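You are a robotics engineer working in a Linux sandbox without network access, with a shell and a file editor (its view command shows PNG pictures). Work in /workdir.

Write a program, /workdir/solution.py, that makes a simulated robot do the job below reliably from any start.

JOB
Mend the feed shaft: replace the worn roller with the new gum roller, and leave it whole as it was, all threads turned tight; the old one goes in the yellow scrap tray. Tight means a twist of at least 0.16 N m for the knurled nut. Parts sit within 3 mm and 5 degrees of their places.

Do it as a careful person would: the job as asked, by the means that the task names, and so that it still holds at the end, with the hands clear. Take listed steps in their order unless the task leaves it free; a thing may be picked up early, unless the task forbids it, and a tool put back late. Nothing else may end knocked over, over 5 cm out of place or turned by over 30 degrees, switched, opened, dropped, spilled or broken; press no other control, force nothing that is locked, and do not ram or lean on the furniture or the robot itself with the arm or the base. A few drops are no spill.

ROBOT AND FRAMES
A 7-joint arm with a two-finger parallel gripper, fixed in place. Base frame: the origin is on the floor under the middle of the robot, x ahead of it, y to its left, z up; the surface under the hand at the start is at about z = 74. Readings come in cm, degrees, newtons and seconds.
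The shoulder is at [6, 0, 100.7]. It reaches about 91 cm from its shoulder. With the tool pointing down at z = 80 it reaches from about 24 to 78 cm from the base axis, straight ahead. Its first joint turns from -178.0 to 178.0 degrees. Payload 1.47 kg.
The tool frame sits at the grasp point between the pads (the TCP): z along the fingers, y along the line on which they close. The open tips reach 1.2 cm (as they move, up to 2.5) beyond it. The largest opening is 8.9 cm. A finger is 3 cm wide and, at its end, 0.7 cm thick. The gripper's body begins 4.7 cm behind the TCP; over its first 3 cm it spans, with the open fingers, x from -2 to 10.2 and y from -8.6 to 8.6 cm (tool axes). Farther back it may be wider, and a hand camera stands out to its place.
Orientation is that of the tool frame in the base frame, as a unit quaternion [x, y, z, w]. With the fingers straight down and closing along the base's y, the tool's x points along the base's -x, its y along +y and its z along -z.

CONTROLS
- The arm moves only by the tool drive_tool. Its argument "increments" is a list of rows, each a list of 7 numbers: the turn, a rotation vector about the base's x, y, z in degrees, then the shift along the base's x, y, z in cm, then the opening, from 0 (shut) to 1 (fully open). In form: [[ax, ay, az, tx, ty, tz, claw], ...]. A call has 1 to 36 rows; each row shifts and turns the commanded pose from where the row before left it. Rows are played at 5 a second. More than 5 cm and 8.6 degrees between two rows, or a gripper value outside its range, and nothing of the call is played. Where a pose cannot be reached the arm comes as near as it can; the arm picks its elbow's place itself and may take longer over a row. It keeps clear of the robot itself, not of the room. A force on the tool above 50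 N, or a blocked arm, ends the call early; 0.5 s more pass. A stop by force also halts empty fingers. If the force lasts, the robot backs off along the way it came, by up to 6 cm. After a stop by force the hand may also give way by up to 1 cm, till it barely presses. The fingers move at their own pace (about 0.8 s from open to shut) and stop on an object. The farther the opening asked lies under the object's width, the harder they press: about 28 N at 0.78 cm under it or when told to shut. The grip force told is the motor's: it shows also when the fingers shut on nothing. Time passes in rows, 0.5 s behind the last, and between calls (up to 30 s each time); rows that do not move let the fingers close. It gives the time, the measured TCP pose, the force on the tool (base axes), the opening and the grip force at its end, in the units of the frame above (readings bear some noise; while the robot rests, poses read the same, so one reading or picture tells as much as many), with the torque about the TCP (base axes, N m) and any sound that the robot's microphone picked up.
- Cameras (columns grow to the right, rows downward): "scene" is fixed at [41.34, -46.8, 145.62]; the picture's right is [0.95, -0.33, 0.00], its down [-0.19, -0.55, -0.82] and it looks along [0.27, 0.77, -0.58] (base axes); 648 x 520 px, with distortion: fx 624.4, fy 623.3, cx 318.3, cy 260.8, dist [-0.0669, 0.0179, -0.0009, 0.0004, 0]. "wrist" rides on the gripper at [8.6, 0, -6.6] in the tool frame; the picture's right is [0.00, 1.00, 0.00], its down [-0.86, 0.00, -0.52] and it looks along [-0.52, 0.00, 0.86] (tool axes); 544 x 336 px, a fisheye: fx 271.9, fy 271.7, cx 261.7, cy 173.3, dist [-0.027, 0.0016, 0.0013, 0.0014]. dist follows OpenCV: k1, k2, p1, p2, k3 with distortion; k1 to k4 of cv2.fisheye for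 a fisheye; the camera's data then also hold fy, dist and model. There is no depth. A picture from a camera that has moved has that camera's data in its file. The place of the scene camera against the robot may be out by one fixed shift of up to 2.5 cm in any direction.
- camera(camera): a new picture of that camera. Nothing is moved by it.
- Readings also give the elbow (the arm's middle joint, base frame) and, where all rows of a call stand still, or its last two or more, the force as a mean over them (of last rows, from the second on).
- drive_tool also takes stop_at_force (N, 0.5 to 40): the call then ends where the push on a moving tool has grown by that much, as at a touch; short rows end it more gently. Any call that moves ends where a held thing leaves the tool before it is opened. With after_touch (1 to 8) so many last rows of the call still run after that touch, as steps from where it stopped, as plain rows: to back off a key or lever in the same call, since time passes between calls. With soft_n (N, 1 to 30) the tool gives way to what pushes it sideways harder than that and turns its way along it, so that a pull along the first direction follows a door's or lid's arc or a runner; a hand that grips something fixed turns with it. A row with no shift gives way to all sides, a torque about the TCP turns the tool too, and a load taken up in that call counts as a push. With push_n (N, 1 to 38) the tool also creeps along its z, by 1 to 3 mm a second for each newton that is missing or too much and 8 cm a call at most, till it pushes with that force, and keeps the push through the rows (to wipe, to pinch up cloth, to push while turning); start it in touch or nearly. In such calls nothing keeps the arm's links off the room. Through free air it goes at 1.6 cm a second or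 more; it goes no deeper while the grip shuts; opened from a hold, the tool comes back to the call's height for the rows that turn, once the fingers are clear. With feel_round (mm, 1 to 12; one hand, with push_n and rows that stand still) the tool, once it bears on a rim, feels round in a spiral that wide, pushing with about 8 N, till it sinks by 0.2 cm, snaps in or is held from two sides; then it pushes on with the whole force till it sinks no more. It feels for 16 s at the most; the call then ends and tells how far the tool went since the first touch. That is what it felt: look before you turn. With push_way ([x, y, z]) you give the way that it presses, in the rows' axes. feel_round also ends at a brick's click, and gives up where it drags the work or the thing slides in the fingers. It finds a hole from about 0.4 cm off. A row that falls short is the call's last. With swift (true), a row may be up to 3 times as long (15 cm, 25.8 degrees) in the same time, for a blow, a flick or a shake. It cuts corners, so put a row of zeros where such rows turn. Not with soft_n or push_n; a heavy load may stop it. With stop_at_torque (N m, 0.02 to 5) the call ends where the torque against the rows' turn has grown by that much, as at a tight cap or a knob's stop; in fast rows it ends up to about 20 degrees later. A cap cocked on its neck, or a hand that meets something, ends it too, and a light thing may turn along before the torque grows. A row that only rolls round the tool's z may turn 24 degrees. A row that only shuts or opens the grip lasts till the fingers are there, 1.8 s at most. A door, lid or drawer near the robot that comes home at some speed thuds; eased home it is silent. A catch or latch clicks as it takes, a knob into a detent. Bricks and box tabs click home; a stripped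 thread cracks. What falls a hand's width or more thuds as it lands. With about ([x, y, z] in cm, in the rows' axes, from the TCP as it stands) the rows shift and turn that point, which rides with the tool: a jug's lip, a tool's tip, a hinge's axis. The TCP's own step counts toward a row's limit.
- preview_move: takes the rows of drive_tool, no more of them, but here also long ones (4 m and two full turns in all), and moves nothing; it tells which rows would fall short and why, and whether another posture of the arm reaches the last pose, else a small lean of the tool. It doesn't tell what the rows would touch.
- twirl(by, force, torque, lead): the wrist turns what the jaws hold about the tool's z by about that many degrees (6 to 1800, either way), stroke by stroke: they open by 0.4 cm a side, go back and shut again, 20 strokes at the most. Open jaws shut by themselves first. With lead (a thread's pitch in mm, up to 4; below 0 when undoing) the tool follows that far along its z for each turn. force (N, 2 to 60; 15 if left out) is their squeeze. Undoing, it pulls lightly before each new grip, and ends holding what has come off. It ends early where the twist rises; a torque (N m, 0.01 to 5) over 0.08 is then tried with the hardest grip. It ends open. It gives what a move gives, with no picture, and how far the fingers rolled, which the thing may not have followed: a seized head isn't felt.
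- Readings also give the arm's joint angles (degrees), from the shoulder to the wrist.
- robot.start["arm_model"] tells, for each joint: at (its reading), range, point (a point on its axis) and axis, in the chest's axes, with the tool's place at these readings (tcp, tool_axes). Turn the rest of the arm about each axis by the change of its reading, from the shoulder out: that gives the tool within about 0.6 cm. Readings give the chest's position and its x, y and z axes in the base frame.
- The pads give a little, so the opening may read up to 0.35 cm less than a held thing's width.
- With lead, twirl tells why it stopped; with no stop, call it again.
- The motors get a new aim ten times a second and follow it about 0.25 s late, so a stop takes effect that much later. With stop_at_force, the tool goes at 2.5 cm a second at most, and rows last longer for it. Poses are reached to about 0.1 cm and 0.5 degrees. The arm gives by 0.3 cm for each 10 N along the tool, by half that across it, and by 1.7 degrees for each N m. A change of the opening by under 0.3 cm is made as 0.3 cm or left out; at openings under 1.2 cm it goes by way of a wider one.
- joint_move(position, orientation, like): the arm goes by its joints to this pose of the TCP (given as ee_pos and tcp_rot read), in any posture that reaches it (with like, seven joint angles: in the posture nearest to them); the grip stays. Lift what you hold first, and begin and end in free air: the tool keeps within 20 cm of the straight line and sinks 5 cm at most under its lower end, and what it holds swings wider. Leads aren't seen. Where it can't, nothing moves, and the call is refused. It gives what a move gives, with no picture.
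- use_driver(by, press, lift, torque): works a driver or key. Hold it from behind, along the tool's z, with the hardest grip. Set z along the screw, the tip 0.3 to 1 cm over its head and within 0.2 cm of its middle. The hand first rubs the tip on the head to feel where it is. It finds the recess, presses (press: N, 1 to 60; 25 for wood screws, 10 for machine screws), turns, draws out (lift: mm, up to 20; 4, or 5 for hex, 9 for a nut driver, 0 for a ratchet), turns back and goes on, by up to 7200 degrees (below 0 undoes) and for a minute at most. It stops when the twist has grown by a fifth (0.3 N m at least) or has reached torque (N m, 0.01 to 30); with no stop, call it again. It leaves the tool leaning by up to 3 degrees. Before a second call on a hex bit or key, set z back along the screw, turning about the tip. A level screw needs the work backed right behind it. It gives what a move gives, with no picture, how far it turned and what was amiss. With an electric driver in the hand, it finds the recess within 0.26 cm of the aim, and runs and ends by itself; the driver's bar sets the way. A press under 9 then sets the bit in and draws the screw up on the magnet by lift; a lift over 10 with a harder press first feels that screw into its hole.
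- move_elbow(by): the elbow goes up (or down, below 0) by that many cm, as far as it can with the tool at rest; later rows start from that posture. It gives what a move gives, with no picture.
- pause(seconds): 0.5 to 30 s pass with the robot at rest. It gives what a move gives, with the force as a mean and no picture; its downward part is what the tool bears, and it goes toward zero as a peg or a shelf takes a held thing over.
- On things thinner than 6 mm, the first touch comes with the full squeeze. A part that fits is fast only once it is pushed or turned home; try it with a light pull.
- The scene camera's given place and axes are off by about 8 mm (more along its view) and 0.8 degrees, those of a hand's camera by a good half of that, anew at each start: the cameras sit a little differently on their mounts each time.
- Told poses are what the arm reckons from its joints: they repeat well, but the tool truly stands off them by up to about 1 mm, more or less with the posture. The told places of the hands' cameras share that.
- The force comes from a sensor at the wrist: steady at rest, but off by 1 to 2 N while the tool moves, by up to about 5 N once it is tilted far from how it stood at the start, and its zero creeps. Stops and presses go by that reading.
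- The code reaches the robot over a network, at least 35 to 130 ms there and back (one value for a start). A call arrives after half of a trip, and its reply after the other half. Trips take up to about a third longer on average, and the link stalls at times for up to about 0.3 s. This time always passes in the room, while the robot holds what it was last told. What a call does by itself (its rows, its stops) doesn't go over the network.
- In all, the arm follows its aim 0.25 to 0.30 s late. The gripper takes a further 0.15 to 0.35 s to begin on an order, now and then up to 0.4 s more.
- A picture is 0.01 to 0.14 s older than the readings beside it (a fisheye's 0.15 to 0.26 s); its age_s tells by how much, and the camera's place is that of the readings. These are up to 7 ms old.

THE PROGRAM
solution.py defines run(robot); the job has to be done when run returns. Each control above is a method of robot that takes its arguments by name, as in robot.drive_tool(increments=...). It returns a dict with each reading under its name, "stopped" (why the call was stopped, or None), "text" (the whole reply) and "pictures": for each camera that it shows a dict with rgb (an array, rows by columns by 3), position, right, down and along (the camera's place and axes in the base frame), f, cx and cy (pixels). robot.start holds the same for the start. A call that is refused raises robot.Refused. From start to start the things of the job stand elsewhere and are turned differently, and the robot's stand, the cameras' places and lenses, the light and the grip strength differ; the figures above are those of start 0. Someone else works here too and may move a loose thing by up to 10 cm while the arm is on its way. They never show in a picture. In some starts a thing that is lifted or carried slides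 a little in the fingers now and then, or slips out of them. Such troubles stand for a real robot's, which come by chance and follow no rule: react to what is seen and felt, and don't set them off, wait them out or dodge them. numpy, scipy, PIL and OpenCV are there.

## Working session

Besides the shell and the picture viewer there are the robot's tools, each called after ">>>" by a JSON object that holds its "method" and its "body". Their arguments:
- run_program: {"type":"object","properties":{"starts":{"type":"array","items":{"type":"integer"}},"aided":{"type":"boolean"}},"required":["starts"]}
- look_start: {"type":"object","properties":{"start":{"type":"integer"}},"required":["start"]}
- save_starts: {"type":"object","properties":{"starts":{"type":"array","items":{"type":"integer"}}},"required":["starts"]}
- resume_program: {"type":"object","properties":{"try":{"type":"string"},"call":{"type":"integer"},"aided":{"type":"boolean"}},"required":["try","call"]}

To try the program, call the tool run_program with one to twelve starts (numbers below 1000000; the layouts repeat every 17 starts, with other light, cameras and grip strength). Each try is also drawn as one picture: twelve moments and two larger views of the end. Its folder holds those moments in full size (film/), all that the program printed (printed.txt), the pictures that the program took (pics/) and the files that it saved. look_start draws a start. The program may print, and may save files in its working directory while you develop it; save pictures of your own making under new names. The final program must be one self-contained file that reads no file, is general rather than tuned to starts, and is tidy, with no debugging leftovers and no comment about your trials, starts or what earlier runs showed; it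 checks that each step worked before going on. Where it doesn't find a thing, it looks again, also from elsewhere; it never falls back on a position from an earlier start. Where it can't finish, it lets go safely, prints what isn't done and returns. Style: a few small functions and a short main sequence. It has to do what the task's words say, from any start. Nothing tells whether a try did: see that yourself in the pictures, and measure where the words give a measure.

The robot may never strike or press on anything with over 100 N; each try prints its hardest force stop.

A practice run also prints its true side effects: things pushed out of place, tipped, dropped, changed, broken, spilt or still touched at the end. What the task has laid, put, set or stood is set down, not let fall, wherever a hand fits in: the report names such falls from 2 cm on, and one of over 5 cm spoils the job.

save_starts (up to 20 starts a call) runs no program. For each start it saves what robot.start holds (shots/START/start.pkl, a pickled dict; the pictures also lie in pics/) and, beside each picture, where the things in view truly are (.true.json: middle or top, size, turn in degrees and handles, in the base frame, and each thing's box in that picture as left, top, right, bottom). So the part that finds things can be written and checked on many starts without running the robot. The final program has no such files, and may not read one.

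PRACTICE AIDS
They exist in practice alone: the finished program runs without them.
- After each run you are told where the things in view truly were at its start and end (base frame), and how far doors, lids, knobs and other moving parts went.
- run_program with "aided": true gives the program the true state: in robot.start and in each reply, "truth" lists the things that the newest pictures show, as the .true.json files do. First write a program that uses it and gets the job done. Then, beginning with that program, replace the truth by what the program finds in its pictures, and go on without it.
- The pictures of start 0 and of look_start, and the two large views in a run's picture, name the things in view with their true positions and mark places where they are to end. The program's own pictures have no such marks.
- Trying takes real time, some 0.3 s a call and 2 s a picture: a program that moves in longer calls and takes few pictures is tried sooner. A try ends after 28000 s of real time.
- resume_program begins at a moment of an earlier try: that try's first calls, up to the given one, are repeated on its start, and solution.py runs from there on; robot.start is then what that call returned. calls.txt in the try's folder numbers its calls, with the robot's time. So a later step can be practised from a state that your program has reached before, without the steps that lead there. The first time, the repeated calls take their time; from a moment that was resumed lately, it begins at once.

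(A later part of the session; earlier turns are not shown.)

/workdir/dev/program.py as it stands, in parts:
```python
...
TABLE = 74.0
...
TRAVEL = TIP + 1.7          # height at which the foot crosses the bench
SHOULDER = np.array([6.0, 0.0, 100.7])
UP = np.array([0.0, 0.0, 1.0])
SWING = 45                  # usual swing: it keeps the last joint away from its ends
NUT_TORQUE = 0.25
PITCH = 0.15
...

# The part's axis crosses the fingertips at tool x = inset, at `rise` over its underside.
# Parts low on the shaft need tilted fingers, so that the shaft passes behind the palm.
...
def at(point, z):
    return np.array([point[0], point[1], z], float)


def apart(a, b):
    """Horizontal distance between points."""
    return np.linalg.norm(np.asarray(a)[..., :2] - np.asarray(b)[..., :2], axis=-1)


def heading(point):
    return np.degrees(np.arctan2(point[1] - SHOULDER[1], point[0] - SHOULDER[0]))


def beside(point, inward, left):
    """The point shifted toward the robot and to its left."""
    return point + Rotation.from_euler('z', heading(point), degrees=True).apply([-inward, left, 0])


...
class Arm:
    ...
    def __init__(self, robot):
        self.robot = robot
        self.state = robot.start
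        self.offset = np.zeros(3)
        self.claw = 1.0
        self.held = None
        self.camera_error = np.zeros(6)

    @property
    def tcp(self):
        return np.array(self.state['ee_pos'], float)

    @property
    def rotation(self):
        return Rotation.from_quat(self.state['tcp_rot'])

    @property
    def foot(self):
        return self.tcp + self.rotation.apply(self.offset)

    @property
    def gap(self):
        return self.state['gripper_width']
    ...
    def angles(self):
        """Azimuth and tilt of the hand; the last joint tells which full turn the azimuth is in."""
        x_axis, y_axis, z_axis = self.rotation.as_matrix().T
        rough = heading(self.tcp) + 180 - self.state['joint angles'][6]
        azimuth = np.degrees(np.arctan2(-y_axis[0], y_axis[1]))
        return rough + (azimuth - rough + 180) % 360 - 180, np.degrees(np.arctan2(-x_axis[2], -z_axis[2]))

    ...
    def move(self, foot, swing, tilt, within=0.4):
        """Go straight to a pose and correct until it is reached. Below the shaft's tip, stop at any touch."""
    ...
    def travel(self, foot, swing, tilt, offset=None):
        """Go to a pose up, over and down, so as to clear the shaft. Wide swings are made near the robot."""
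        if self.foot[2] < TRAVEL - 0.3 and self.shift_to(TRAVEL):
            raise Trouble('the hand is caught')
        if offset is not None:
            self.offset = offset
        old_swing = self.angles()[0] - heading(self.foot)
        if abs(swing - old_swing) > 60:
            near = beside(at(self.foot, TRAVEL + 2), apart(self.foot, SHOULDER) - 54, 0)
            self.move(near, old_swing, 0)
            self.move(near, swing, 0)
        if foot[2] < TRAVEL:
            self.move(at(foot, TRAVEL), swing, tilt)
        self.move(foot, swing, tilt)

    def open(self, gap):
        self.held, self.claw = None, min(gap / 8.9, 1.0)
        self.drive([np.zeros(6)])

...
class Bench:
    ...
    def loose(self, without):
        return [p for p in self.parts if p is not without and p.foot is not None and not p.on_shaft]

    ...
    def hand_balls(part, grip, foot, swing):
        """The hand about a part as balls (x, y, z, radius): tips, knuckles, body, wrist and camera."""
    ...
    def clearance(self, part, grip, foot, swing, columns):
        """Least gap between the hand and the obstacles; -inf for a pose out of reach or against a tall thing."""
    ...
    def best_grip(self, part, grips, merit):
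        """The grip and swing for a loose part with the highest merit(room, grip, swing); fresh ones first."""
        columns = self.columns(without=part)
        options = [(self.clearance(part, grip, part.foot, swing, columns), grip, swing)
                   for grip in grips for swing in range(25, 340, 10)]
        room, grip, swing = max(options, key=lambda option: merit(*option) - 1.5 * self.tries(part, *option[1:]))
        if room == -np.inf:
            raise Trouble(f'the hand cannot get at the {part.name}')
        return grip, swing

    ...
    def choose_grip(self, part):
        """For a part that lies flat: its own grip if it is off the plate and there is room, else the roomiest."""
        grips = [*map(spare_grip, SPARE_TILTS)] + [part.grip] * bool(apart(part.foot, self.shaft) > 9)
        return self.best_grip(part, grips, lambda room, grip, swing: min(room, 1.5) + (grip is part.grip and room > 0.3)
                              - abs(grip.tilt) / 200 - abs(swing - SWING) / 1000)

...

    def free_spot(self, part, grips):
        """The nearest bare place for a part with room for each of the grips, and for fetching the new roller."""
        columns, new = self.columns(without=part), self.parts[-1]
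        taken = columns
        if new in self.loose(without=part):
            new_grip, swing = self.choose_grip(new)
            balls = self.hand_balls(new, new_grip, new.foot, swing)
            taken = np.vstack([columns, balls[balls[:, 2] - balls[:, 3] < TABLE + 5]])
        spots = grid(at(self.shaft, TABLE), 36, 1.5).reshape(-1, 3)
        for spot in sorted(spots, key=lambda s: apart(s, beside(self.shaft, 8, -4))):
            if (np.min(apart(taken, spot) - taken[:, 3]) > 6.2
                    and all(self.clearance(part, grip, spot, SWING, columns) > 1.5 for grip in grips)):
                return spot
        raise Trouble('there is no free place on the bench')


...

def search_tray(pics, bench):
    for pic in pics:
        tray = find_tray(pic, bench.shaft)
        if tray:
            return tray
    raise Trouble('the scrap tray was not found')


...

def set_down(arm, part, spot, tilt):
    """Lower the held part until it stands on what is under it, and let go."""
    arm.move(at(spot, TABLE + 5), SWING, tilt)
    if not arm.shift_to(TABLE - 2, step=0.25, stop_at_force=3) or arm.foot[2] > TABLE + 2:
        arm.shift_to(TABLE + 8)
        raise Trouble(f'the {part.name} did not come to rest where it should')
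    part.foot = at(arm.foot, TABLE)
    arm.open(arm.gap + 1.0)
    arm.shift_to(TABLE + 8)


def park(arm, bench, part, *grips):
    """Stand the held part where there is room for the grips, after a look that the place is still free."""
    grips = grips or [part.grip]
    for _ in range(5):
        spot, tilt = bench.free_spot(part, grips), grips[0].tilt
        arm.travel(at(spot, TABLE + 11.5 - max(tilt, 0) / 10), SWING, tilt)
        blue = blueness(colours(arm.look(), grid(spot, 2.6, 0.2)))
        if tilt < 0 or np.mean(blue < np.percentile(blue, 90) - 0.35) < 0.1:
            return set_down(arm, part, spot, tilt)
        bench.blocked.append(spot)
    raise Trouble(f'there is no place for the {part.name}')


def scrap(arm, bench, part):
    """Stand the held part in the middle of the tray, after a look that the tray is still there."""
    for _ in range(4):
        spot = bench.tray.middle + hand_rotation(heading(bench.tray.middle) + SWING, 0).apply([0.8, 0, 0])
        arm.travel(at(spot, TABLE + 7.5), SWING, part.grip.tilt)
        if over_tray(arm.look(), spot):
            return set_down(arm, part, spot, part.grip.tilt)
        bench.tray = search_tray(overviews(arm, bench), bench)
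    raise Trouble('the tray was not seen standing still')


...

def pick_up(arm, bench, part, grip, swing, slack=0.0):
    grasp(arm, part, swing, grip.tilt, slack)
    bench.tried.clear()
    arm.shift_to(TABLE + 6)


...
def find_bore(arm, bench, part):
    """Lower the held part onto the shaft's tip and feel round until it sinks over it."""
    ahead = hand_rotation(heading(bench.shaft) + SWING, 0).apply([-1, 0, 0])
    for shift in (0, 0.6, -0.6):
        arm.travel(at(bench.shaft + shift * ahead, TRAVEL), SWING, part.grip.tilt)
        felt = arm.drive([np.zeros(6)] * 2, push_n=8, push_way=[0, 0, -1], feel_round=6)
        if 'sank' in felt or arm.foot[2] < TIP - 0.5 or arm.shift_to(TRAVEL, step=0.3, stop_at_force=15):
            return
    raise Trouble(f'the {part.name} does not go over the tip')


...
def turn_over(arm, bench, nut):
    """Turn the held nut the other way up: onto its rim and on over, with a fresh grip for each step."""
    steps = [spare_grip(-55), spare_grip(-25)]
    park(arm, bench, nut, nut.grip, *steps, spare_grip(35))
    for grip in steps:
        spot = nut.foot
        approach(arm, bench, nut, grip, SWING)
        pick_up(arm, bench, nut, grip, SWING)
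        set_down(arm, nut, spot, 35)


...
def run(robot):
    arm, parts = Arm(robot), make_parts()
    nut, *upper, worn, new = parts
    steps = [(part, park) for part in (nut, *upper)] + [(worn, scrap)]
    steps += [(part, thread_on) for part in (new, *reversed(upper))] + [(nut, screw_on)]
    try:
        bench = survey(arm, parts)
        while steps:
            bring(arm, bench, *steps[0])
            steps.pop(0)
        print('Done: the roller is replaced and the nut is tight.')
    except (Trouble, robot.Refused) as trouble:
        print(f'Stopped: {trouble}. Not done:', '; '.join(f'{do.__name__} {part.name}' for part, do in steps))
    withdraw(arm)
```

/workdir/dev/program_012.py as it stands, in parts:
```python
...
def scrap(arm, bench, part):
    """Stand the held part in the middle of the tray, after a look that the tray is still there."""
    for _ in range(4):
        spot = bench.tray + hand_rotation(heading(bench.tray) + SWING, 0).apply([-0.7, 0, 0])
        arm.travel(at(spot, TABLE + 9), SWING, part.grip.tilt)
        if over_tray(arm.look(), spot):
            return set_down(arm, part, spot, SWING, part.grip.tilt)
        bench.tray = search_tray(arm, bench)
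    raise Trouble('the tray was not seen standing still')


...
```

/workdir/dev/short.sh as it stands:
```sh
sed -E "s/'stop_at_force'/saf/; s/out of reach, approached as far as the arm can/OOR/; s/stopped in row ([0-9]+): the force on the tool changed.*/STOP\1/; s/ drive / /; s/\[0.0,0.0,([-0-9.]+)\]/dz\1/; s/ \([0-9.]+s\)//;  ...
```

```bash
cd /workdir && python3 - <<'E'
p='dev/program.py'
s=open(p).read()
def rep(old,new):
    global s
    assert s.count(old)==1, old
    s=s.replace(old,new)
rep('''SWING = 45                  # usual swing: it keeps the last joint away from its ends
''','''SWING = 45                  # usual swing of the hand
SWINGS = range(25, 340, 10)  # swings that keep the last joint away from its ends
''')
rep("for grip in grips for swing in range(25, 340, 10)]","for grip in grips for swing in SWINGS]")
rep('''    @property
    def gap(self):
''','''    @property
    def swing(self):
        return self.angles()[0] - heading(self.foot)

    @property
    def gap(self):
''')
rep('''        old_swing = self.angles()[0] - heading(self.foot)
        if abs(swing - old_swing) > 60:
            near = beside(at(self.foot, TRAVEL + 2), apart(self.foot, SHOULDER) - 54, 0)
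            self.move(near, old_swing, 0)
''','''        if abs(swing - self.swing) > 60:
            near = beside(at(self.foot, TRAVEL + 2), apart(self.foot, SHOULDER) - 54, 0)
            self.move(near, self.swing, 0)
''')
rep('''    def free_spot(self, part, grips):
        """The nearest bare place for a part with room for each of the grips, and for fetching the new roller."""
        columns, new = self.columns(without=part), self.parts[-1]
        taken = columns
        if new in self.loose(without=part):
            new_grip, swing = self.choose_grip(new)
            balls = self.hand_balls(new, new_grip, new.foot, swing)
''','''    def free_spot(self, part, holds):
        """The nearest bare place for a part with room for each (grip, swing), and for fetching the new roller."""
        columns, new = self.columns(without=part), self.parts[-1]
        taken = columns
        if new in self.loose(without=part):
            grip, swing = self.choose_grip(new)
            balls = self.hand_balls(new, grip, new.foot, swing)
''')
rep("and all(self.clearance(part, grip, spot, SWING, columns) > 1.5 for grip in grips)):",
    "and all(self.clearance(part, grip, spot, swing, columns) > 1.5 for grip, swing in holds)):")
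rep('''def set_down(arm, part, spot, tilt):
    """Lower the held part until it stands on what is under it, and let go."""
    arm.move(at(spot, TABLE + 5), SWING, tilt)
''','''def set_down(arm, part, spot, swing, tilt):
    """Lower the held part until it stands on what is under it, and let go."""
    arm.move(at(spot, TABLE + 5), swing, tilt)
''')
rep('''    grips = grips or [part.grip]
    for _ in range(5):
        spot, tilt = bench.free_spot(part, grips), grips[0].tilt
        arm.travel(at(spot, TABLE + 11.5 - max(tilt, 0) / 10), SWING, tilt)
''','''    grips = grips or [part.grip]
    tilt = grips[0].tilt
    swing = SWING if tilt else min(SWINGS, key=lambda option: abs(option - arm.swing))
    for _ in range(5):
        spot = bench.free_spot(part, [(grips[0], swing)] + [(grip, SWING) for grip in grips])
        arm.travel(at(spot, TABLE + 11.5 - max(tilt, 0) / 10), swing, tilt)
''')
rep("            return set_down(arm, part, spot, tilt)\n","            return set_down(arm, part, spot, swing, tilt)\n")
rep("return set_down(arm, part, spot, part.grip.tilt)","return set_down(arm, part, spot, SWING, part.grip.tilt)")
rep("set_down(arm, nut, spot, 35)","set_down(arm, nut, spot, SWING, 35)")
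open(p,'w').write(s)
E
grep -n 'set_down\|free_spot' dev/program.py dev/inject.py; sed -n 15,27p dev/program.py; grep -n -B3 -A12 'met something' runs/021_start114/log.txt | grep -v spot_part | sh dev/short.sh 160 | sed -E 's/ q\[[^]]*\]//' | head -22; grep -n '= sight' runs/021_start114/log.txt | tail -9; grep -h 'TORQ\|torque asked' runs/021_*/log.txt | sed -E 's/.*foot(\[[^]]*\]).*rolled.: ([0-9.]*).*/\1 \2/' | tr '\n' ' '
```

```text
dev/program.py:485:    def free_spot(self, part, holds):
dev/program.py:720:def set_down(arm, part, spot, swing, tilt):
dev/program.py:737:        spot = bench.free_spot(part, [(grips[0], swing)] + [(grip, SWING) for grip in grips])
dev/program.py:741:            return set_down(arm, part, spot, swing, tilt)
dev/program.py:752:            return set_down(arm, part, spot, SWING, part.grip.tilt)
dev/program.py:863:        set_down(arm, nut, spot, SWING, 35)
dev/inject.py:26:            arm.travel(at(bench.free_spot(part, [part.grip]), TRAVEL), SWING, tilt - rng.uniform(0, 40))
dev/inject.py:28:            spot = bench.free_spot(part, [part.grip]); t = max(tilt - 90, -78); sw = rng.uniform(120, 240)
dev/inject.py:45:            others = [p.foot for p in bench.loose(without=part) if p.name != 'worn roller'] or [bench.free_spot(part, [part.grip])]
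TABLE = 74.0
PLATE = TABLE + 1.0         # top of the plate under the shaft
LOW = TABLE + 4.0           # top of the block on the plate; higher things must never be touched
TIP = TABLE + 18.9          # top of the shaft
TRAVEL = TIP + 1.7          # height at which the foot crosses the bench
SHOULDER = np.array([6.0, 0.0, 100.7])
UP = np.array([0.0, 0.0, 1.0])
SWING = 45                  # usual swing of the hand
SWINGS = range(25, 340, 10)  # swings that keep the last joint away from its ends
NUT_TORQUE = 0.25
PITCH = 0.15
THREAD_START = TIP - 0.8    # underside of the nut when it rests on the first thread

382-#205 t613.2 1r dz0.0  foot[48.84,35.05,81.04] lean-0.2,-0.1 F[-0.25,0.04,-0.39] w5.83
383-#206 t615.0 2r [-0.03,-0.01,-2.54] {saf: 8} foot[48.79,35.02,78.46] lean0.1,0.2 F[-0.1,0.1,-0.4] w5.83
384-#207 t617.7 9r dz-4.46 {saf: 6} foot[48.84,35.06,74.75] lean0.2,0.3 F[-0.2,-0.4,1.0] w5.83 STOP9
385:!! grasp Trouble('the hand met something on its way to the timing pulley')
386:!! pick_up Trouble('the hand met something on its way to the timing pulley')
387:!! fetch Trouble('the hand met something on its way to the timing pulley')
388->> put_aside timing pulley
389-#208 t618.9 3r dz0.0  foot[48.84,35.06,74.76] lean0.2,0.3 F[-0.27,-0.26,0.79] w5.83
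390-#209 t619.7 1r dz0.0  foot[48.84,35.06,74.76] lean0.2,0.3 F[-0.34,-0.3,0.74] w5.83
391->> fetch timing pulley
392->>> close_in timing pulley
393-  = choose_grip timing pulley -> ((0,0,0.20),75)
394->>>> approach timing pulley (0,0,0.20) 75
395-#210 t620.6 1r dz0.0  foot[48.84,35.06,74.76] lean0.2,0.3 F[-0.38,-0.35,0.74] w5.83
396-#211 t622.2 5r dz19.84  foot[48.77,34.95,94.45] lean0.1,0.2 F[-0.1,0.1,-0.6] w5.83
397-#212 t624.0 6r [0.03,0.1,0.15]  foot[48.83,35.14,94.75] lean0.1,-0.1 F[0.1,0.1,-0.5] w5.83
398-#213 t628.3 3r [-0.03,-0.1,-8.75] {saf: 8} foot[48.82,34.99,85.94] lean0.1,-0.1 F[-0.2,-0.2,-0.3] w5.83
399->>>> sight timing pulley
330:  = sight  -> [65.29, 20.06, 74.0] (0.3s)
336:  = sight  -> [65.22, 20.09, 74.0] (0.3s)
372:  = sight  -> [48.82, 35.03, 74.0] (0.2s)
378:  = sight  -> [48.77, 35.05, 74.0] (0.2s)
403:  = sight  -> [43.05, 35.19, 74.0] (0.1s)
414:  = sight  -> [43.02, 35.22, 74.0] (0.2s)
420:  = sight  -> [42.97, 35.24, 74.0] (0.2s)
456:  = sight  -> [62.39, 27.6, 74.0] (0.1s)
462:  = sight  -> [62.39, 27.67, 74.0] (0.2s)
[66.04,0.15,91.49] 310.0 [60.85,39.55,91.55] 311.0 [50.18,-36.11,91.56] 284.0 [61.03,4.91,91.43] 315.0 [70.99,-5.04,91.53] 309.0 [60.97,25.04,91.54] 309.0 [65.99,19.98,91.39] 309.0 [61.03,-0.16,91.56] 310.0 [66.02,-5.05,91.51] 309.0 [43.13,-50.28,91.6] 309.0 [65.98,-20.06,91.56] 284.0 
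```

```bash
cd /workdir && grep -oh "'heard': '[^']*'" runs/02*/log.txt | sort | uniq -c; python3 - <<'E'
p='dev/program.py'
s=open(p).read()
old=s[s.index('PLATE = TABLE + 1.0'):s.index("# The part's axis crosses")]
new='''PLATE = TABLE + 1.0          # top of the plate under the shaft
LOW = TABLE + 4.0            # top of the block on the plate; higher things must never be touched
TIP = TABLE + 18.9           # top of the shaft
THREAD_START = TIP - 0.8     # underside of the nut when it rests on the first thread
TRAVEL = TIP + 1.7           # height at which the foot crosses the bench
SHOULDER = np.array([6.0, 0.0, 100.7])
UP = np.array([0.0, 0.0, 1.0])
SWINGS = range(25, 340, 10)  # swings that keep the last joint away from its ends
SWING = 45                   # the usual one
PITCH = 0.15
NUT_TORQUE = 0.25

'''
s=s.replace(old,new)
open(p,'w').write(s)
E
cp dev/program.py dev/program_022.py && cat dev/program.py dev/hook.py > solution.py && python3 -c "import solution" && rm -f log.txt
```

```text
      5 'heard': 'thud'
      2 'heard': 'thud, thud'
```

>>> {"method": "run_program", "body": {"starts": [124,125,126,127,128,129,130,131,132,133,134,135]}}

```text
start 124: the program ran to its end; ended at 887 s after 267 calls; force stops 0; side effects: none; picture: runs/022_start124/film.png
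truly, at the start (base frame, cm): shaft bearing middle [66.0, -20.0, 78.5], turned -90.0 degrees; brass spacer middle [66.0, -20.0, 79.9], turned -90.0 degrees; gum roller middle [53.2, -37.9, 75.4], turned 67.0 degrees; grooved pulley middle [66.0, -20.0, 84.4], turned -90.0 degrees; gum roller middle [66.0, -20.0, 86.7], turned -90.0 degrees; shaft bearing middle [66.0, -20.0, 88.6], turned -90.0 degrees; timing pulley middle [66.0, -20.0, 90.2], turned -90.0 degrees; knurled nut middle [66.0, -20.0, 92.0], turned -90.0 degrees; worn roller middle [66.0, -20.0, 82.1], turned -90.0 degrees; yellow scrap tray top [67.0, 6.0, 74.4], turned -90.0 degrees
truly, at the end (base frame, cm): shaft bearing middle [66.0, -20.0, 78.5], turned -91.0 degrees; brass spacer middle [66.0, -20.0, 79.9], turned -91.0 degrees; gum roller middle [66.0, -20.0, 82.1], turned 87.0 degrees; grooved pulley middle [66.0, -20.0, 84.4], turned -114.0 degrees; gum roller middle [66.0, -20.0, 86.7], turned -92.0 degrees; shaft bearing middle [66.0, -20.0, 88.6], turned -94.0 degrees; timing pulley middle [66.0, -20.0, 90.2], turned -90.0 degrees; knurled nut middle [66.0, -20.0, 92.0], turned 11.0 degrees; worn roller middle [66.7, 5.7, 75.8], turned -66.0 degrees; yellow scrap tray top [67.1, 6.0, 74.4], turned -90.0 degrees; scrap tray middle [67.1, 6.0, 75.7], turned -90.0 degrees
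Trouble: the fingers missed the grooved pulley.
Done: the roller is replaced and the nut is tight.

start 125: the program ran to its end; ended at 840 s after 246 calls; force stops 0; side effects: none; picture: runs/022_start125/film.png
truly, at the start (base frame, cm): shaft bearing middle [50.2, -43.1, 78.5], turned -135.0 degrees; brass spacer middle [50.2, -43.1, 79.9], turned -135.0 degrees; gum roller middle [37.2, -47.7, 75.4], turned 174.0 degrees; grooved pulley middle [50.2, -43.1, 84.4], turned -135.0 degrees; gum roller middle [50.2, -43.1, 86.7], turned -135.0 degrees; shaft bearing middle [50.2, -43.1, 88.6], turned -135.0 degrees; timing pulley middle [50.2, -43.1, 90.2], turned -135.0 degrees; knurled nut middle [50.2, -43.1, 92.0], turned -135.0 degrees; worn roller middle [50.2, -43.1, 82.1], turned -135.0 degrees; yellow scrap tray top [69.3, -25.4, 74.4], turned -135.0 degrees
truly, at the end (base frame, cm): shaft bearing middle [50.2, -43.1, 78.5], turned -135.0 degrees; brass spacer middle [50.2, -43.1, 79.9], turned -135.0 degrees; gum roller middle [50.3, -43.1, 82.1], turned -172.0 degrees; grooved pulley middle [50.2, -43.1, 84.4], turned -133.0 degrees; gum roller middle [50.2, -43.1, 86.7], turned -135.0 degrees; shaft bearing middle [50.2, -43.1, 88.6], turned -142.0 degrees; timing pulley middle [50.2, -43.1, 90.2], turned -135.0 degrees; knurled nut middle [50.2, -43.1, 92.0], turned -35.0 degrees; worn roller middle [68.8, -25.7, 75.8], turned -113.0 degrees; yellow scrap tray top [69.3, -25.4, 74.4], turned -135.0 degrees; scrap tray middle [69.3, -25.4, 75.7], turned -135.0 degrees; leaflet middle [69.3, -60.9, 87.3], turned -154.0 degrees
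Done: the roller is replaced and the nut is tight.

start 126: the program ran to its end; ended at 854 s after 250 calls; force stops 0; side effects: none; picture: runs/022_start126/film.png
truly, at the start (base frame, cm): shaft bearing middle [43.1, -43.1, 78.5], turned -135.0 degrees; brass spacer middle [43.1, -43.1, 79.9], turned -135.0 degrees; gum roller middle [54.6, -46.3, 75.4], turned -142.0 degrees; grooved pulley middle [43.1, -43.1, 84.4], turned -135.0 degrees; gum roller middle [43.1, -43.1, 86.7], turned -135.0 degrees; shaft bearing middle [43.1, -43.1, 88.6], turned -135.0 degrees; timing pulley middle [43.1, -43.1, 90.2], turned -135.0 degrees; knurled nut middle [43.1, -43.1, 92.0], turned -135.0 degrees; worn roller middle [43.1, -43.1, 82.1], turned -135.0 degrees; yellow scrap tray top [62.2, -25.5, 74.4], turned -135.0 degrees
truly, at the end (base frame, cm): shaft bearing middle [43.1, -43.1, 78.5], turned -135.0 degrees; brass spacer middle [43.1, -43.1, 79.9], turned -135.0 degrees; gum roller middle [43.1, -43.2, 82.1], turned -58.0 degrees; grooved pulley middle [43.1, -43.2, 84.4], turned -135.0 degrees; gum roller middle [43.1, -43.1, 86.7], turned -134.0 degrees; shaft bearing middle [43.1, -43.1, 88.6], turned -134.0 degrees; timing pulley middle [43.2, -43.1, 90.2], turned -134.0 degrees; knurled nut middle [43.1, -43.1, 92.0], turned -12.0 degrees; worn roller middle [62.0, -25.6, 75.8], turned -110.0 degrees; yellow scrap tray top [62.2, -25.5, 74.4], turned -135.0 degrees; scrap tray middle [62.2, -25.5, 75.7], turned -135.0 degrees
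Done: the roller is replaced and the nut is tight.

start 127: the program ran to its end; ended at 859 s after 244 calls; force stops 0; side effects: none; picture: runs/022_start127/film.png
truly, at the start (base frame, cm): shaft bearing middle [71.0, 0.0, 78.5], turned -90.0 degrees; brass spacer middle [71.0, 0.0, 79.9], turned -90.0 degrees; gum roller middle [81.1, -5.7, 75.4], turned -70.0 degrees; grooved pulley middle [71.0, 0.0, 84.4], turned -90.0 degrees; gum roller middle [71.0, 0.0, 86.7], turned -90.0 degrees; shaft bearing middle [71.0, 0.0, 88.6], turned -90.0 degrees; timing pulley middle [71.0, 0.0, 90.2], turned -90.0 degrees; knurled nut middle [71.0, 0.0, 92.0], turned -90.0 degrees; worn roller middle [71.0, 0.0, 82.1], turned -90.0 degrees; yellow scrap tray top [72.0, 26.0, 74.4], turned -90.0 degrees
truly, at the end (base frame, cm): shaft bearing middle [71.0, 0.0, 78.5], turned -90.0 degrees; brass spacer middle [71.0, 0.0, 79.9], turned -90.0 degrees; gum roller middle [71.0, 0.0, 82.1], turned -76.0 degrees; grooved pulley middle [71.0, 0.0, 84.4], turned -89.0 degrees; gum roller middle [71.0, 0.0, 86.7], turned -91.0 degrees; shaft bearing middle [71.0, 0.0, 88.6], turned -90.0 degrees; timing pulley middle [71.0, 0.0, 90.2], turned -90.0 degrees; knurled nut middle [71.0, 0.0, 92.0], turned 9.0 degrees; worn roller middle [71.8, 25.6, 75.8], turned -69.0 degrees; yellow scrap tray top [72.0, 26.0, 74.4], turned -90.0 degrees; scrap tray middle [72.0, 26.0, 75.7], turned -90.0 degrees; leaflet middle [97.7, -2.6, 87.3], turned -85.0 degrees
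Done: the roller is replaced and the nut is tight.

start 128: the program ran to its end; ended at 900 s after 281 calls; force stops 0; side effects: none; picture: runs/022_start128/film.png
truly, at the start (base frame, cm): shaft bearing middle [43.2, -43.1, 78.5], turned -135.0 degrees; brass spacer middle [43.2, -43.1, 79.9], turned -135.0 degrees; gum roller middle [30.8, -38.5, 75.4], turned -90.0 degrees; grooved pulley middle [43.2, -43.1, 84.4], turned -135.0 degrees; gum roller middle [43.2, -43.1, 86.7], turned -135.0 degrees; shaft bearing middle [43.2, -43.1, 88.6], turned -135.0 degrees; timing pulley middle [43.2, -43.1, 90.2], turned -135.0 degrees; knurled nut middle [43.2, -43.1, 92.0], turned -135.0 degrees; worn roller middle [43.2, -43.1, 82.1], turned -135.0 degrees; yellow scrap tray top [62.2, -25.4, 74.4], turned -135.0 degrees
truly, at the end (base frame, cm): shaft bearing middle [43.2, -43.1, 78.5], turned -135.0 degrees; brass spacer middle [43.2, -43.1, 79.9], turned -135.0 degrees; gum roller middle [43.2, -43.1, 82.1], turned -83.0 degrees; grooved pulley middle [43.2, -43.1, 84.4], turned -129.0 degrees; gum roller middle [43.1, -43.1, 86.7], turned -136.0 degrees; shaft bearing middle [43.2, -43.1, 88.6], turned -135.0 degrees; timing pulley middle [43.2, -43.1, 90.2], turned -136.0 degrees; knurled nut middle [43.2, -43.1, 92.0], turned -21.0 degrees; worn roller middle [61.8, -25.7, 75.8], turned -111.0 degrees; yellow scrap tray top [62.3, -25.5, 74.4], turned -135.0 degrees; scrap tray middle [62.3, -25.5, 75.7], turned -135.0 degrees; leaflet middle [55.2, -67.5, 87.3], turned -148.0 degrees
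Trouble: the fingers missed the grooved pulley.
Done: the roller is replaced and the nut is tight.

start 129: the program ran to its end; ended at 858 s after 244 calls; force stops 0; side effects: none; picture: runs/022_start129/film.png
truly, at the start (base frame, cm): shaft bearing middle [66.0, 0.0, 78.5], turned -90.0 degrees; brass spacer middle [66.0, 0.0, 79.9], turned -90.0 degrees; gum roller middle [62.6, -11.4, 75.4], turned -11.0 degrees; grooved pulley middle [66.0, 0.0, 84.4], turned -90.0 degrees; gum roller middle [66.0, 0.0, 86.7], turned -90.0 degrees; shaft bearing middle [66.0, 0.0, 88.6], turned -90.0 degrees; timing pulley middle [66.0, 0.0, 90.2], turned -90.0 degrees; knurled nut middle [66.0, 0.0, 92.0], turned -90.0 degrees; worn roller middle [66.0, 0.0, 82.1], turned -90.0 degrees; yellow scrap tray top [67.0, 26.0, 74.4], turned -90.0 degrees
truly, at the end (base frame, cm): shaft bearing middle [66.0, 0.0, 78.5], turned -90.0 degrees; brass spacer middle [66.0, 0.0, 79.9], turned -90.0 degrees; gum roller middle [66.0, 0.0, 82.1], turned 1.0 degrees; grooved pulley middle [66.0, 0.0, 84.4], turned -89.0 degrees; gum roller middle [66.0, 0.0, 86.7], turned -90.0 degrees; shaft bearing middle [66.0, 0.0, 88.6], turned -90.0 degrees; timing pulley middle [66.0, 0.0, 90.2], turned -90.0 degrees; knurled nut middle [66.0, 0.0, 92.0], turned 12.0 degrees; worn roller middle [66.5, 25.7, 75.8], turned -67.0 degrees; yellow scrap tray top [67.0, 26.0, 74.4], turned -90.0 degrees; leaflet middle [85.5, -7.5, 87.3], turned -97.0 degrees; scrap tray middle [67.0, 26.0, 75.7], turned -90.0 degrees
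Done: the roller is replaced and the nut is tight.

start 130: the program ran to its end; ended at 1027 s after 332 calls; force stops 0; side effects: none; picture: runs/022_start130/film.png
truly, at the start (base frame, cm): shaft bearing middle [66.0, -20.0, 78.5], turned -90.0 degrees; brass spacer middle [66.0, -20.0, 79.9], turned -90.0 degrees; gum roller middle [66.5, -42.2, 75.4], turned -125.0 degrees; grooved pulley middle [66.0, -20.0, 84.4], turned -90.0 degrees; gum roller middle [66.0, -20.0, 86.7], turned -90.0 degrees; shaft bearing middle [66.0, -20.0, 88.6], turned -90.0 degrees; timing pulley middle [66.0, -20.0, 90.2], turned -90.0 degrees; knurled nut middle [66.0, -20.0, 92.0], turned -90.0 degrees; worn roller middle [66.0, -20.0, 82.1], turned -90.0 degrees; yellow scrap tray top [67.0, 6.0, 74.4], turned -90.0 degrees
truly, at the end (base frame, cm): shaft bearing middle [66.0, -20.0, 78.5], turned -90.0 degrees; brass spacer middle [66.0, -20.0, 79.9], turned -90.0 degrees; gum roller middle [66.0, -20.0, 82.1], turned -109.0 degrees; grooved pulley middle [66.0, -20.0, 84.4], turned 55.0 degrees; gum roller middle [66.0, -20.0, 86.7], turned -91.0 degrees; shaft bearing middle [66.0, -20.0, 88.6], turned -96.0 degrees; timing pulley middle [66.0, -20.0, 90.2], turned -90.0 degrees; knurled nut middle [66.0, -20.0, 92.0], turned 10.0 degrees; worn roller middle [66.7, 5.8, 75.8], turned -66.0 degrees; yellow scrap tray top [67.1, 6.0, 74.4], turned -90.0 degrees; scrap tray middle [67.1, 6.0, 75.7], turned -90.0 degrees; leaflet middle [92.7, -11.8, 87.3], turned -83.0 degrees
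Trouble: the fingers missed the new roller.
Trouble: the grooved pulley is not properly in the fingers.
Trouble: the fingers missed the grooved pulley.
Done: the roller is replaced and the nut is tight.

start 131: the program ran to its end; ended at 867 s after 249 calls; force stops 0; side effects: none; picture: runs/022_start131/film.png
truly, at the start (base frame, cm): shaft bearing middle [60.8, 39.6, 78.5], turned -45.0 degrees; brass spacer middle [60.8, 39.6, 79.9], turned -45.0 degrees; gum roller middle [52.4, 26.0, 75.4], turned 166.0 degrees; grooved pulley middle [60.8, 39.6, 84.4], turned -45.0 degrees; gum roller middle [60.8, 39.6, 86.7], turned -45.0 degrees; shaft bearing middle [60.8, 39.6, 88.6], turned -45.0 degrees; timing pulley middle [60.8, 39.6, 90.2], turned -45.0 degrees; knurled nut middle [60.8, 39.6, 92.0], turned -45.0 degrees; worn roller middle [60.8, 39.6, 82.1], turned -45.0 degrees; yellow scrap tray top [43.1, 58.7, 74.4], turned -45.0 degrees
truly, at the end (base frame, cm): shaft bearing middle [60.8, 39.6, 78.5], turned -45.0 degrees; brass spacer middle [60.8, 39.6, 79.9], turned -45.0 degrees; gum roller middle [60.8, 39.6, 82.1], turned 173.0 degrees; grooved pulley middle [60.8, 39.6, 84.4], turned -45.0 degrees; gum roller middle [60.8, 39.6, 86.7], turned -45.0 degrees; shaft bearing middle [60.8, 39.6, 88.6], turned -45.0 degrees; timing pulley middle [60.8, 39.6, 90.2], turned -45.0 degrees; knurled nut middle [60.8, 39.6, 92.0], turned 64.0 degrees; worn roller middle [43.3, 58.5, 75.8], turned -24.0 degrees; yellow scrap tray top [43.2, 58.7, 74.4], turned -45.0 degrees; scrap tray middle [43.2, 58.7, 75.7], turned -45.0 degrees; leaflet middle [81.7, 48.8, 87.3], turned -57.0 degrees
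Done: the roller is replaced and the nut is tight.

start 132: the program ran to its end; ended at 817 s after 245 calls; force stops 0; side effects: none; picture: runs/022_start132/film.png
truly, at the start (base frame, cm): shaft bearing middle [50.2, -36.0, 78.5], turned -135.0 degrees; brass spacer middle [50.2, -36.0, 79.9], turned -135.0 degrees; gum roller middle [36.0, -41.1, 75.4], turned 61.0 degrees; grooved pulley middle [50.2, -36.0, 84.4], turned -135.0 degrees; gum roller middle [50.2, -36.0, 86.7], turned -135.0 degrees; shaft bearing middle [50.2, -36.0, 88.6], turned -135.0 degrees; timing pulley middle [50.2, -36.0, 90.2], turned -135.0 degrees; knurled nut middle [50.2, -36.0, 92.0], turned -135.0 degrees; worn roller middle [50.2, -36.0, 82.1], turned -135.0 degrees; yellow scrap tray top [69.3, -18.4, 74.4], turned -135.0 degrees
truly, at the end (base frame, cm): shaft bearing middle [50.2, -36.1, 78.5], turned -135.0 degrees; brass spacer middle [50.2, -36.1, 79.9], turned -135.0 degrees; gum roller middle [50.2, -36.1, 82.1], turned 76.0 degrees; grooved pulley middle [50.2, -36.1, 84.4], turned -137.0 degrees; gum roller middle [50.2, -36.1, 86.7], turned -135.0 degrees; shaft bearing middle [50.2, -36.0, 88.6], turned -136.0 degrees; timing pulley middle [50.2, -36.1, 90.2], turned -138.0 degrees; knurled nut middle [50.2, -36.0, 92.0], turned -30.0 degrees; worn roller middle [69.1, -18.6, 75.8], turned -113.0 degrees; yellow scrap tray top [69.3, -18.4, 74.4], turned -135.0 degrees; leaflet middle [62.2, -57.2, 87.3], turned -153.0 degrees; scrap tray middle [69.3, -18.4, 75.7], turned -135.0 degrees
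Done: the roller is replaced and the nut is tight.

start 133: the program ran to its end; ended at 848 s after 245 calls; force stops 0; side effects: none; picture: runs/022_start133/film.png
truly, at the start (base frame, cm): shaft bearing middle [61.0, 5.0, 78.5], turned -90.0 degrees; brass spacer middle [61.0, 5.0, 79.9], turned -90.0 degrees; gum roller middle [53.9, -8.9, 75.4], turned -28.0 degrees; grooved pulley middle [61.0, 5.0, 84.4], turned -90.0 degrees; gum roller middle [61.0, 5.0, 86.7], turned -90.0 degrees; shaft bearing middle [61.0, 5.0, 88.6], turned -90.0 degrees; timing pulley middle [61.0, 5.0, 90.2], turned -90.0 degrees; knurled nut middle [61.0, 5.0, 92.0], turned -90.0 degrees; worn roller middle [61.0, 5.0, 82.1], turned -90.0 degrees; yellow scrap tray top [62.0, 31.0, 74.4], turned -90.0 degrees
truly, at the end (base frame, cm): shaft bearing middle [61.0, 5.0, 78.5], turned -90.0 degrees; brass spacer middle [61.0, 5.0, 79.9], turned -90.0 degrees; gum roller middle [61.0, 5.0, 82.1], turned -12.0 degrees; grooved pulley middle [61.0, 5.0, 84.4], turned -91.0 degrees; gum roller middle [61.0, 5.0, 86.7], turned -92.0 degrees; shaft bearing middle [61.0, 5.0, 88.6], turned -92.0 degrees; timing pulley middle [61.0, 5.0, 90.2], turned -91.0 degrees; knurled nut middle [61.0, 5.0, 92.0], turned 14.0 degrees; worn roller middle [61.9, 30.7, 75.8], turned -66.0 degrees; yellow scrap tray top [62.0, 31.0, 74.4], turned -90.0 degrees; scrap tray middle [62.0, 31.0, 75.7], turned -90.0 degrees; leaflet middle [89.1, 0.5, 87.3], turned -91.0 degrees
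Done: the roller is replaced and the nut is tight.

start 134: the program ran to its end; ended at 842 s after 243 calls; force stops 0; side effects: none; picture: runs/022_start134/film.png
truly, at the start (base frame, cm): shaft bearing middle [71.0, -5.0, 78.5], turned -90.0 degrees; brass spacer middle [71.0, -5.0, 79.9], turned -90.0 degrees; gum roller middle [57.5, -15.6, 75.4], turned -48.0 degrees; grooved pulley middle [71.0, -5.0, 84.4], turned -90.0 degrees; gum roller middle [71.0, -5.0, 86.7], turned -90.0 degrees; shaft bearing middle [71.0, -5.0, 88.6], turned -90.0 degrees; timing pulley middle [71.0, -5.0, 90.2], turned -90.0 degrees; knurled nut middle [71.0, -5.0, 92.0], turned -90.0 degrees; worn roller middle [71.0, -5.0, 82.1], turned -90.0 degrees; yellow scrap tray top [72.0, 21.0, 74.4], turned -90.0 degrees
truly, at the end (base frame, cm): shaft bearing middle [71.0, -5.0, 78.5], turned -90.0 degrees; brass spacer middle [71.0, -5.0, 79.9], turned -90.0 degrees; gum roller middle [71.0, -5.0, 82.1], turned -36.0 degrees; grooved pulley middle [71.0, -5.0, 84.4], turned -88.0 degrees; gum roller middle [71.0, -5.0, 86.7], turned -89.0 degrees; shaft bearing middle [71.0, -5.0, 88.6], turned -89.0 degrees; timing pulley middle [71.0, -5.0, 90.2], turned -90.0 degrees; knurled nut middle [71.0, -5.0, 92.0], turned 24.0 degrees; worn roller middle [71.6, 20.7, 75.8], turned -68.0 degrees; yellow scrap tray top [72.1, 21.0, 74.4], turned -90.0 degrees; leaflet middle [89.5, -14.3, 87.3], turned -79.0 degrees; scrap tray middle [72.1, 21.0, 75.7], turned -90.0 degrees
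Done: the roller is replaced and the nut is tight.

start 135: the program ran to its end; ended at 848 s after 247 calls; force stops 0; side effects: none; picture: runs/022_start135/film.png
truly, at the start (base frame, cm): shaft bearing middle [61.0, 25.0, 78.5], turned -90.0 degrees; brass spacer middle [61.0, 25.0, 79.9], turned -90.0 degrees; gum roller middle [62.8, 7.5, 75.4], turned -132.0 degrees; grooved pulley middle [61.0, 25.0, 84.4], turned -90.0 degrees; gum roller middle [61.0, 25.0, 86.7], turned -90.0 degrees; shaft bearing middle [61.0, 25.0, 88.6], turned -90.0 degrees; timing pulley middle [61.0, 25.0, 90.2], turned -90.0 degrees; knurled nut middle [61.0, 25.0, 92.0], turned -90.0 degrees; worn roller middle [61.0, 25.0, 82.1], turned -90.0 degrees; yellow scrap tray top [62.0, 51.0, 74.4], turned -90.0 degrees
truly, at the end (base frame, cm): shaft bearing middle [61.0, 25.0, 78.5], turned -91.0 degrees; brass spacer middle [61.0, 25.0, 79.9], turned -91.0 degrees; gum roller middle [61.0, 25.0, 82.1], turned -114.0 degrees; grooved pulley middle [61.0, 25.0, 84.4], turned -91.0 degrees; gum roller middle [61.0, 25.0, 86.7], turned -90.0 degrees; shaft bearing middle [61.0, 25.0, 88.6], turned -90.0 degrees; timing pulley middle [61.0, 25.0, 90.2], turned -89.0 degrees; knurled nut middle [61.0, 25.0, 92.0], turned 15.0 degrees; worn roller middle [62.4, 50.4, 75.8], turned -75.0 degrees; yellow scrap tray top [62.0, 51.0, 74.4], turned -90.0 degrees; leaflet middle [84.3, 11.4, 87.3], turned -94.0 degrees; scrap tray middle [62.0, 51.0, 75.7], turned -90.0 degrees
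Done: the roller is replaced and the nut is tight.
```

```bash
cd /workdir && for s in 022_start124 022_start128 022_start130 021_start117 021_start121; do echo == $s; grep '= sight\|!! grasp\|stock \[' runs/$s/log.txt | grep -B1 -A2 '!! grasp' | cut -c1-75; done; tail -9 runs/022_start135/calls.txt | cut -c1-160
cat > solution.py <<'E'
import numpy as np
def run(robot):
    r = robot.drive_tool(increments=[[0,0,0,0,0,0,0]]*4)
    print('grip', r['gripper_width'], r['finger_force'], r['torque'], r['joint angles'])
    for i in range(14):
        r = robot.drive_tool(increments=[[0,0,2.0,0,0,0,0]]*1 + [[0,0,0,0,0,0,0]]*2)
        print(i, r['torque'], r['joint angles'][6], r['stopped'])
    robot.drive_tool(increments=[[0,0,0,0,0,0,0.55]]*2)
    robot.drive_tool(increments=[[0,0,0,0,0,2,0.55]]*3)
E
```

```text
== 022_start124
  = sight  -> [43.63, -17.11, 74.0] (0.2s)
!! grasp Trouble('the fingers missed the grooved pulley')
  = sight  -> [45.92, -7.33, 74.0] (0.2s)
  = sight  -> [45.87, -7.36, 74.0] (0.2s)
== 022_start128
  = sight  -> [23.57, -50.61, 74.0] (0.1s)
!! grasp Trouble('the fingers missed the grooved pulley')
  stock [('knurled nut', '[38.5, -32.68, 74.0]'), ('timing pulley', '[32.5,
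  = sight  -> [17.03, -52.83, 74.0] (0.1s)
== 022_start130
  = sight  -> [66.42, -42.27, 74.0] (0.3s)
!! grasp Trouble('the fingers missed the new roller')
  = sight  -> [61.19, -40.57, 74.0] (0.3s)
  = sight  -> [61.04, -40.7, 74.0] (0.3s)
--
  stock [('knurled nut', '[55.57, -21.67, 74.0]'), ('timing pulley', '[52.3
!! grasp Trouble('the fingers missed the grooved pulley')
  = sight  -> [47.46, -6.31, 74.0] (0.2s)
  = sight  -> [47.56, -6.34, 74.0] (0.2s)
== 021_start117
  = sight  -> [51.47, -5.4, 74.0] (0.4s)
!! grasp Trouble('the fingers missed the gum roller')
  = sight  -> [46.18, -1.15, 74.0] (0.3s)
  = sight  -> [46.18, -1.1, 74.0] (0.3s)
== 021_start121
  = sight  -> [55.65, -8.13, 74.0] (0.1s)
!! grasp Trouble('the fingers missed the knurled nut')
  = sight  -> [51.93, -12.8, 74.0] (0.2s)
  = sight  -> [51.93, -12.82, 74.0] (0.2s)
239 801.3 s twirl
240 802.1 s drive_tool
241 840.5 s twirl
242 841.3 s drive_tool
243 843.0 s drive_tool
244 843.1 s camera
245 845.5 s drive_tool
246 846.3 s drive_tool
247 847.8 s drive_tool
```

>>> {"method": "resume_program", "body": {"try": "022_start135", "call": 241}}

```text
start 135: the program ran to its end; ended at 863 s after 17 calls; force stops 0; side effects: none; picture: runs/023_start135/film.png
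truly, at the start (base frame, cm): shaft bearing middle [61.0, 25.0, 78.5], turned -90.0 degrees; brass spacer middle [61.0, 25.0, 79.9], turned -90.0 degrees; gum roller middle [62.8, 7.5, 75.4], turned -132.0 degrees; grooved pulley middle [61.0, 25.0, 84.4], turned -90.0 degrees; gum roller middle [61.0, 25.0, 86.7], turned -90.0 degrees; shaft bearing middle [61.0, 25.0, 88.6], turned -90.0 degrees; timing pulley middle [61.0, 25.0, 90.2], turned -90.0 degrees; knurled nut middle [61.0, 25.0, 92.0], turned -90.0 degrees; worn roller middle [61.0, 25.0, 82.1], turned -90.0 degrees; yellow scrap tray top [62.0, 51.0, 74.4], turned -90.0 degrees
truly, at the end (base frame, cm): shaft bearing middle [61.0, 25.0, 78.5], turned -91.0 degrees; brass spacer middle [61.0, 25.0, 79.9], turned -91.0 degrees; gum roller middle [61.0, 25.0, 82.1], turned -114.0 degrees; grooved pulley middle [61.0, 25.0, 84.4], turned -91.0 degrees; gum roller middle [61.0, 25.0, 86.7], turned -90.0 degrees; shaft bearing middle [61.0, 25.0, 88.6], turned -90.0 degrees; timing pulley middle [61.0, 25.0, 90.2], turned -89.0 degrees; knurled nut middle [61.0, 25.0, 92.0], turned 43.0 degrees; worn roller middle [62.4, 50.4, 75.8], turned -75.0 degrees; yellow scrap tray top [62.0, 51.0, 74.4], turned -90.0 degrees; leaflet middle [84.3, 11.4, 87.3], turned -94.0 degrees; scrap tray middle [62.0, 51.0, 75.7], turned -90.0 degrees
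grip 3.15 28.2 [0.05, 0.02, -0.02] [27.3, 26.8, -3.6, 85.1, 1.7, 67.5, 88.4]
0 [0.02, -0.02, -0.28] 86.9 None
1 [0.06, -0.02, -0.22] 84.8 None
2 [0.1, -0.06, -0.22] 82.7 None
3 [0.09, -0.01, -0.2] 80.6 None
4 [0.04, -0.04, -0.18] 78.9 None
5 [0.0, 0.04, -0.14] 76.9 None
6 [0.06, 0.01, -0.13] 74.8 None
7 [0.07, 0.0, -0.1] 73.1 None
8 [0.02, 0.01, -0.09] 71.0 None
9 [0.01, 0.03, -0.06] 69.1 None
10 [0.02, 0.02, -0.04] 67.2 None
11 [0.05, 0.06, -0.03] 65.2 None
12 [0.0, 0.0, -0.03] 63.1 None
13 [0.05, 0.01, -0.03] 61.4 None
```

```bash
cd /workdir && awk '/bring grooved pulley/{n++} n>=1' runs/022_start130/log.txt | grep -n 'bring\|= sight\|^!! \|stock \[\|lay_flat\|grasp\|set_down\|left the tool' | grep -v '!! fetch\|!! pick_up' | sed -E "s/stock .*('grooved pulley', [^)]*).*/stock \1/" | cut -c1-130 | head -44
```

```text
1:> bring grooved pulley park
6:>>>> grasp grooved pulley 45 35
19:>>> set_down grooved pulley [68.97, -32.07, 74.0] 45 35
24:> bring worn roller scrap
29:>>>> grasp worn roller 45 35
41:>>> set_down worn roller [66.59, 5.68, 74.0] 45 35
46:> bring new roller thread_on
59:  = sight  -> [66.37, -42.22, 74.0] (0.2s)
65:  = sight  -> [66.42, -42.27, 74.0] (0.3s)
68:>>>> grasp new roller 45 35 0.00
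74:!! grasp Trouble('the fingers missed the new roller')
95:  = sight  -> [61.19, -40.57, 74.0] (0.3s)
109:  = sight  -> [61.04, -40.7, 74.0] (0.3s)
115:  = sight  -> [61.04, -40.75, 74.0] (0.3s)
118:>>>> grasp new roller 45 35 0.00
138:> bring grooved pulley thread_on
150:  = sight  -> [68.89, -32.13, 74.0] (0.2s)
156:  = sight  -> [68.89, -32.21, 74.0] (0.2s)
159:>>>> grasp grooved pulley 45 35 0.00
169:#175 t540.3 drive 4r [-2.86,12.0,0.02]  foot[66.01,-20.09,94.63] lean-0.3,35.2 F[-0.2,-0.3,0.0] w2.41 q[-14,17,-13,103,45,46,1
170:!! find_bore Trouble('the grooved pulley is not properly in the fingers')
171:!! thread_on Trouble('the grooved pulley is not properly in the fingers')
203:  stock 'grooved pulley', '[70.77, -26.87, 74.0]'
216:>>> lay_flat grooved pulley [70.77, -26.87, 74.0]
230:>>>>> grasp grooved pulley 235 -55 0.80
235:!! grasp Trouble('the fingers missed the grooved pulley')
237:!! lay_flat Trouble('the fingers missed the grooved pulley')
249:>>>> set_down grooved pulley [47.97, -6.57, 74.0] 45 -55
266:  = sight  -> [47.46, -6.31, 74.0] (0.2s)
272:  = sight  -> [47.56, -6.34, 74.0] (0.2s)
275:>>>> grasp grooved pulley 45 35 0.00
295:> bring gum roller thread_on
308:  = sight  -> [46.42, -21.6, 74.0] (0.3s)
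314:  = sight  -> [46.49, -21.62, 74.0] (0.3s)
317:>>>> grasp gum roller 45 0 0.00
338:> bring bearing thread_on
351:  = sight  -> [52.39, -29.2, 74.0] (0.3s)
357:  = sight  -> [52.47, -29.2, 74.0] (0.3s)
360:>>>> grasp bearing 45 0 0.00
380:> bring timing pulley thread_on
393:  = sight  -> [52.37, -14.1, 74.0] (0.2s)
399:  = sight  -> [52.47, -14.1, 74.0] (0.2s)
402:>>>> grasp timing pulley 45 0 0.00
422:> bring knurled nut screw_on
```

```bash
cd /workdir && python3 - <<'E'
p='dev/program.py'
s=open(p).read()
def rep(old,new):
    global s
    assert s.count(old)==1, old
    s=s.replace(old,new)
rep('''        print(f'Stopped: {trouble}. Not done:', '; '.join(f'{do.__name__} {part.name}' for part, do in steps))
''','''        left = [f"{deliver.__name__.replace('_', ' ')} the {part.name}" for part, deliver in steps]
        print(f'Stopped: {trouble}. Not done:', '; '.join(left))
''')
rep('''def search_tray(pics, bench):
''','''def search_tray(pics, bench):
    """The tray in the first picture that shows all of it."""
''')
rep('''def pick_up(arm, bench, part, grip, swing, slack=0.0):
''','''def pick_up(arm, bench, part, grip, swing, slack=0.0):
    """Grip a loose part and lift it clear of the bench."""
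''')
rep('''    """Lower the held part onto the shaft's tip and feel round until it sinks over it."""''',
    '''    """Lower the held part onto the shaft's tip and feel round until it sinks over it or is caught on it."""''')
open(p,'w').write(s)

import ast,re,collections
t=ast.parse(s)
names=collections.Counter(re.findall(r'[A-Za-z_]\w*',s))
for n in ast.walk(t):
    if isinstance(n,(ast.FunctionDef,ast.ClassDef)) and names[n.name]<2: print('unused def',n.name)
    if isinstance(n,ast.FunctionDef):
        loads={x.id for x in ast.walk(n) if isinstance(x,ast.Name) and isinstance(x.ctx,ast.Load)}
        stores={x.id for x in ast.walk(n) if isinstance(x,ast.Name) and isinstance(x.ctx,ast.Store)}|{a.arg for a in n.args.args}
        u=stores-loads-{'_','self'}
        if u: print(n.name,'unused',u)
for n in t.body:
    if isinstance(n,ast.Assign):
        for x in n.targets:
            if names[x.id]<2: print('unused const',x.id)
print(max(len(l) for l in s.splitlines()), len(s.splitlines()))
import numpy as np
from scipy.optimize import linear_sum_assignment
print(linear_sum_assignment(np.reshape([], (3,-1)),maximize=True))
E
grep -n -i 'open(\|truth\|pickle\|start [0-9]\|trial\|debug' dev/program.py | grep -v 'arm.open\|def open'; cp dev/program.py solution.py; python3 -c "import solution"; md5sum solution.py; tail -42 solution.py
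```

```text
unused def run
move unused {'rotation'}
120 940
(array([], dtype=int64), array([], dtype=int64))
2de4db6c80e293e9b228cbc8972c2088  solution.py


def bring(arm, bench, part, deliver):
    """Fetch a part and deliver it, starting over when that goes wrong."""
    for attempt in range(7):
        try:
            if attempt:
                put_aside(arm, bench, part)
                if deliver is thread_on and part.on_shaft and part.foot[2] == part.seat:
                    return
            fetch(arm, bench, part)
            return deliver(arm, bench, part)
        except Trouble as trouble:
            print(f'Trouble: {trouble}.')
    raise Trouble(f'the {part.name} could not be handled')


def withdraw(arm):
    """Lower anything still held until it is borne, let go, and take the hand clear."""
    arm.held = None
    if arm.gripping:
        arm.shift_to(TABLE - 1, step=0.3, stop_at_force=4)
    arm.open(arm.gap + 1.0)
    arm.shift_to(max(TRAVEL, arm.foot[2]))
    arm.drive([[0, 0, 0, *(beside(arm.tcp, 4, 0) - arm.tcp + 2 * UP)]] * 3)


def run(robot):
    arm, parts = Arm(robot), make_parts()
    nut, *upper, worn, new = parts
    steps = [(part, park) for part in (nut, *upper)] + [(worn, scrap)]
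    steps += [(part, thread_on) for part in (new, *reversed(upper))] + [(nut, screw_on)]
    try:
        bench = survey(arm, parts)
        while steps:
            bring(arm, bench, *steps[0])
            steps.pop(0)
        print('Done: the roller is replaced and the nut is tight.')
    except (Trouble, robot.Refused) as trouble:
        left = [f"{deliver.__name__.replace('_', ' ')} the {part.name}" for part, deliver in steps]
        print(f'Stopped: {trouble}. Not done:', '; '.join(left))
    withdraw(arm)
```

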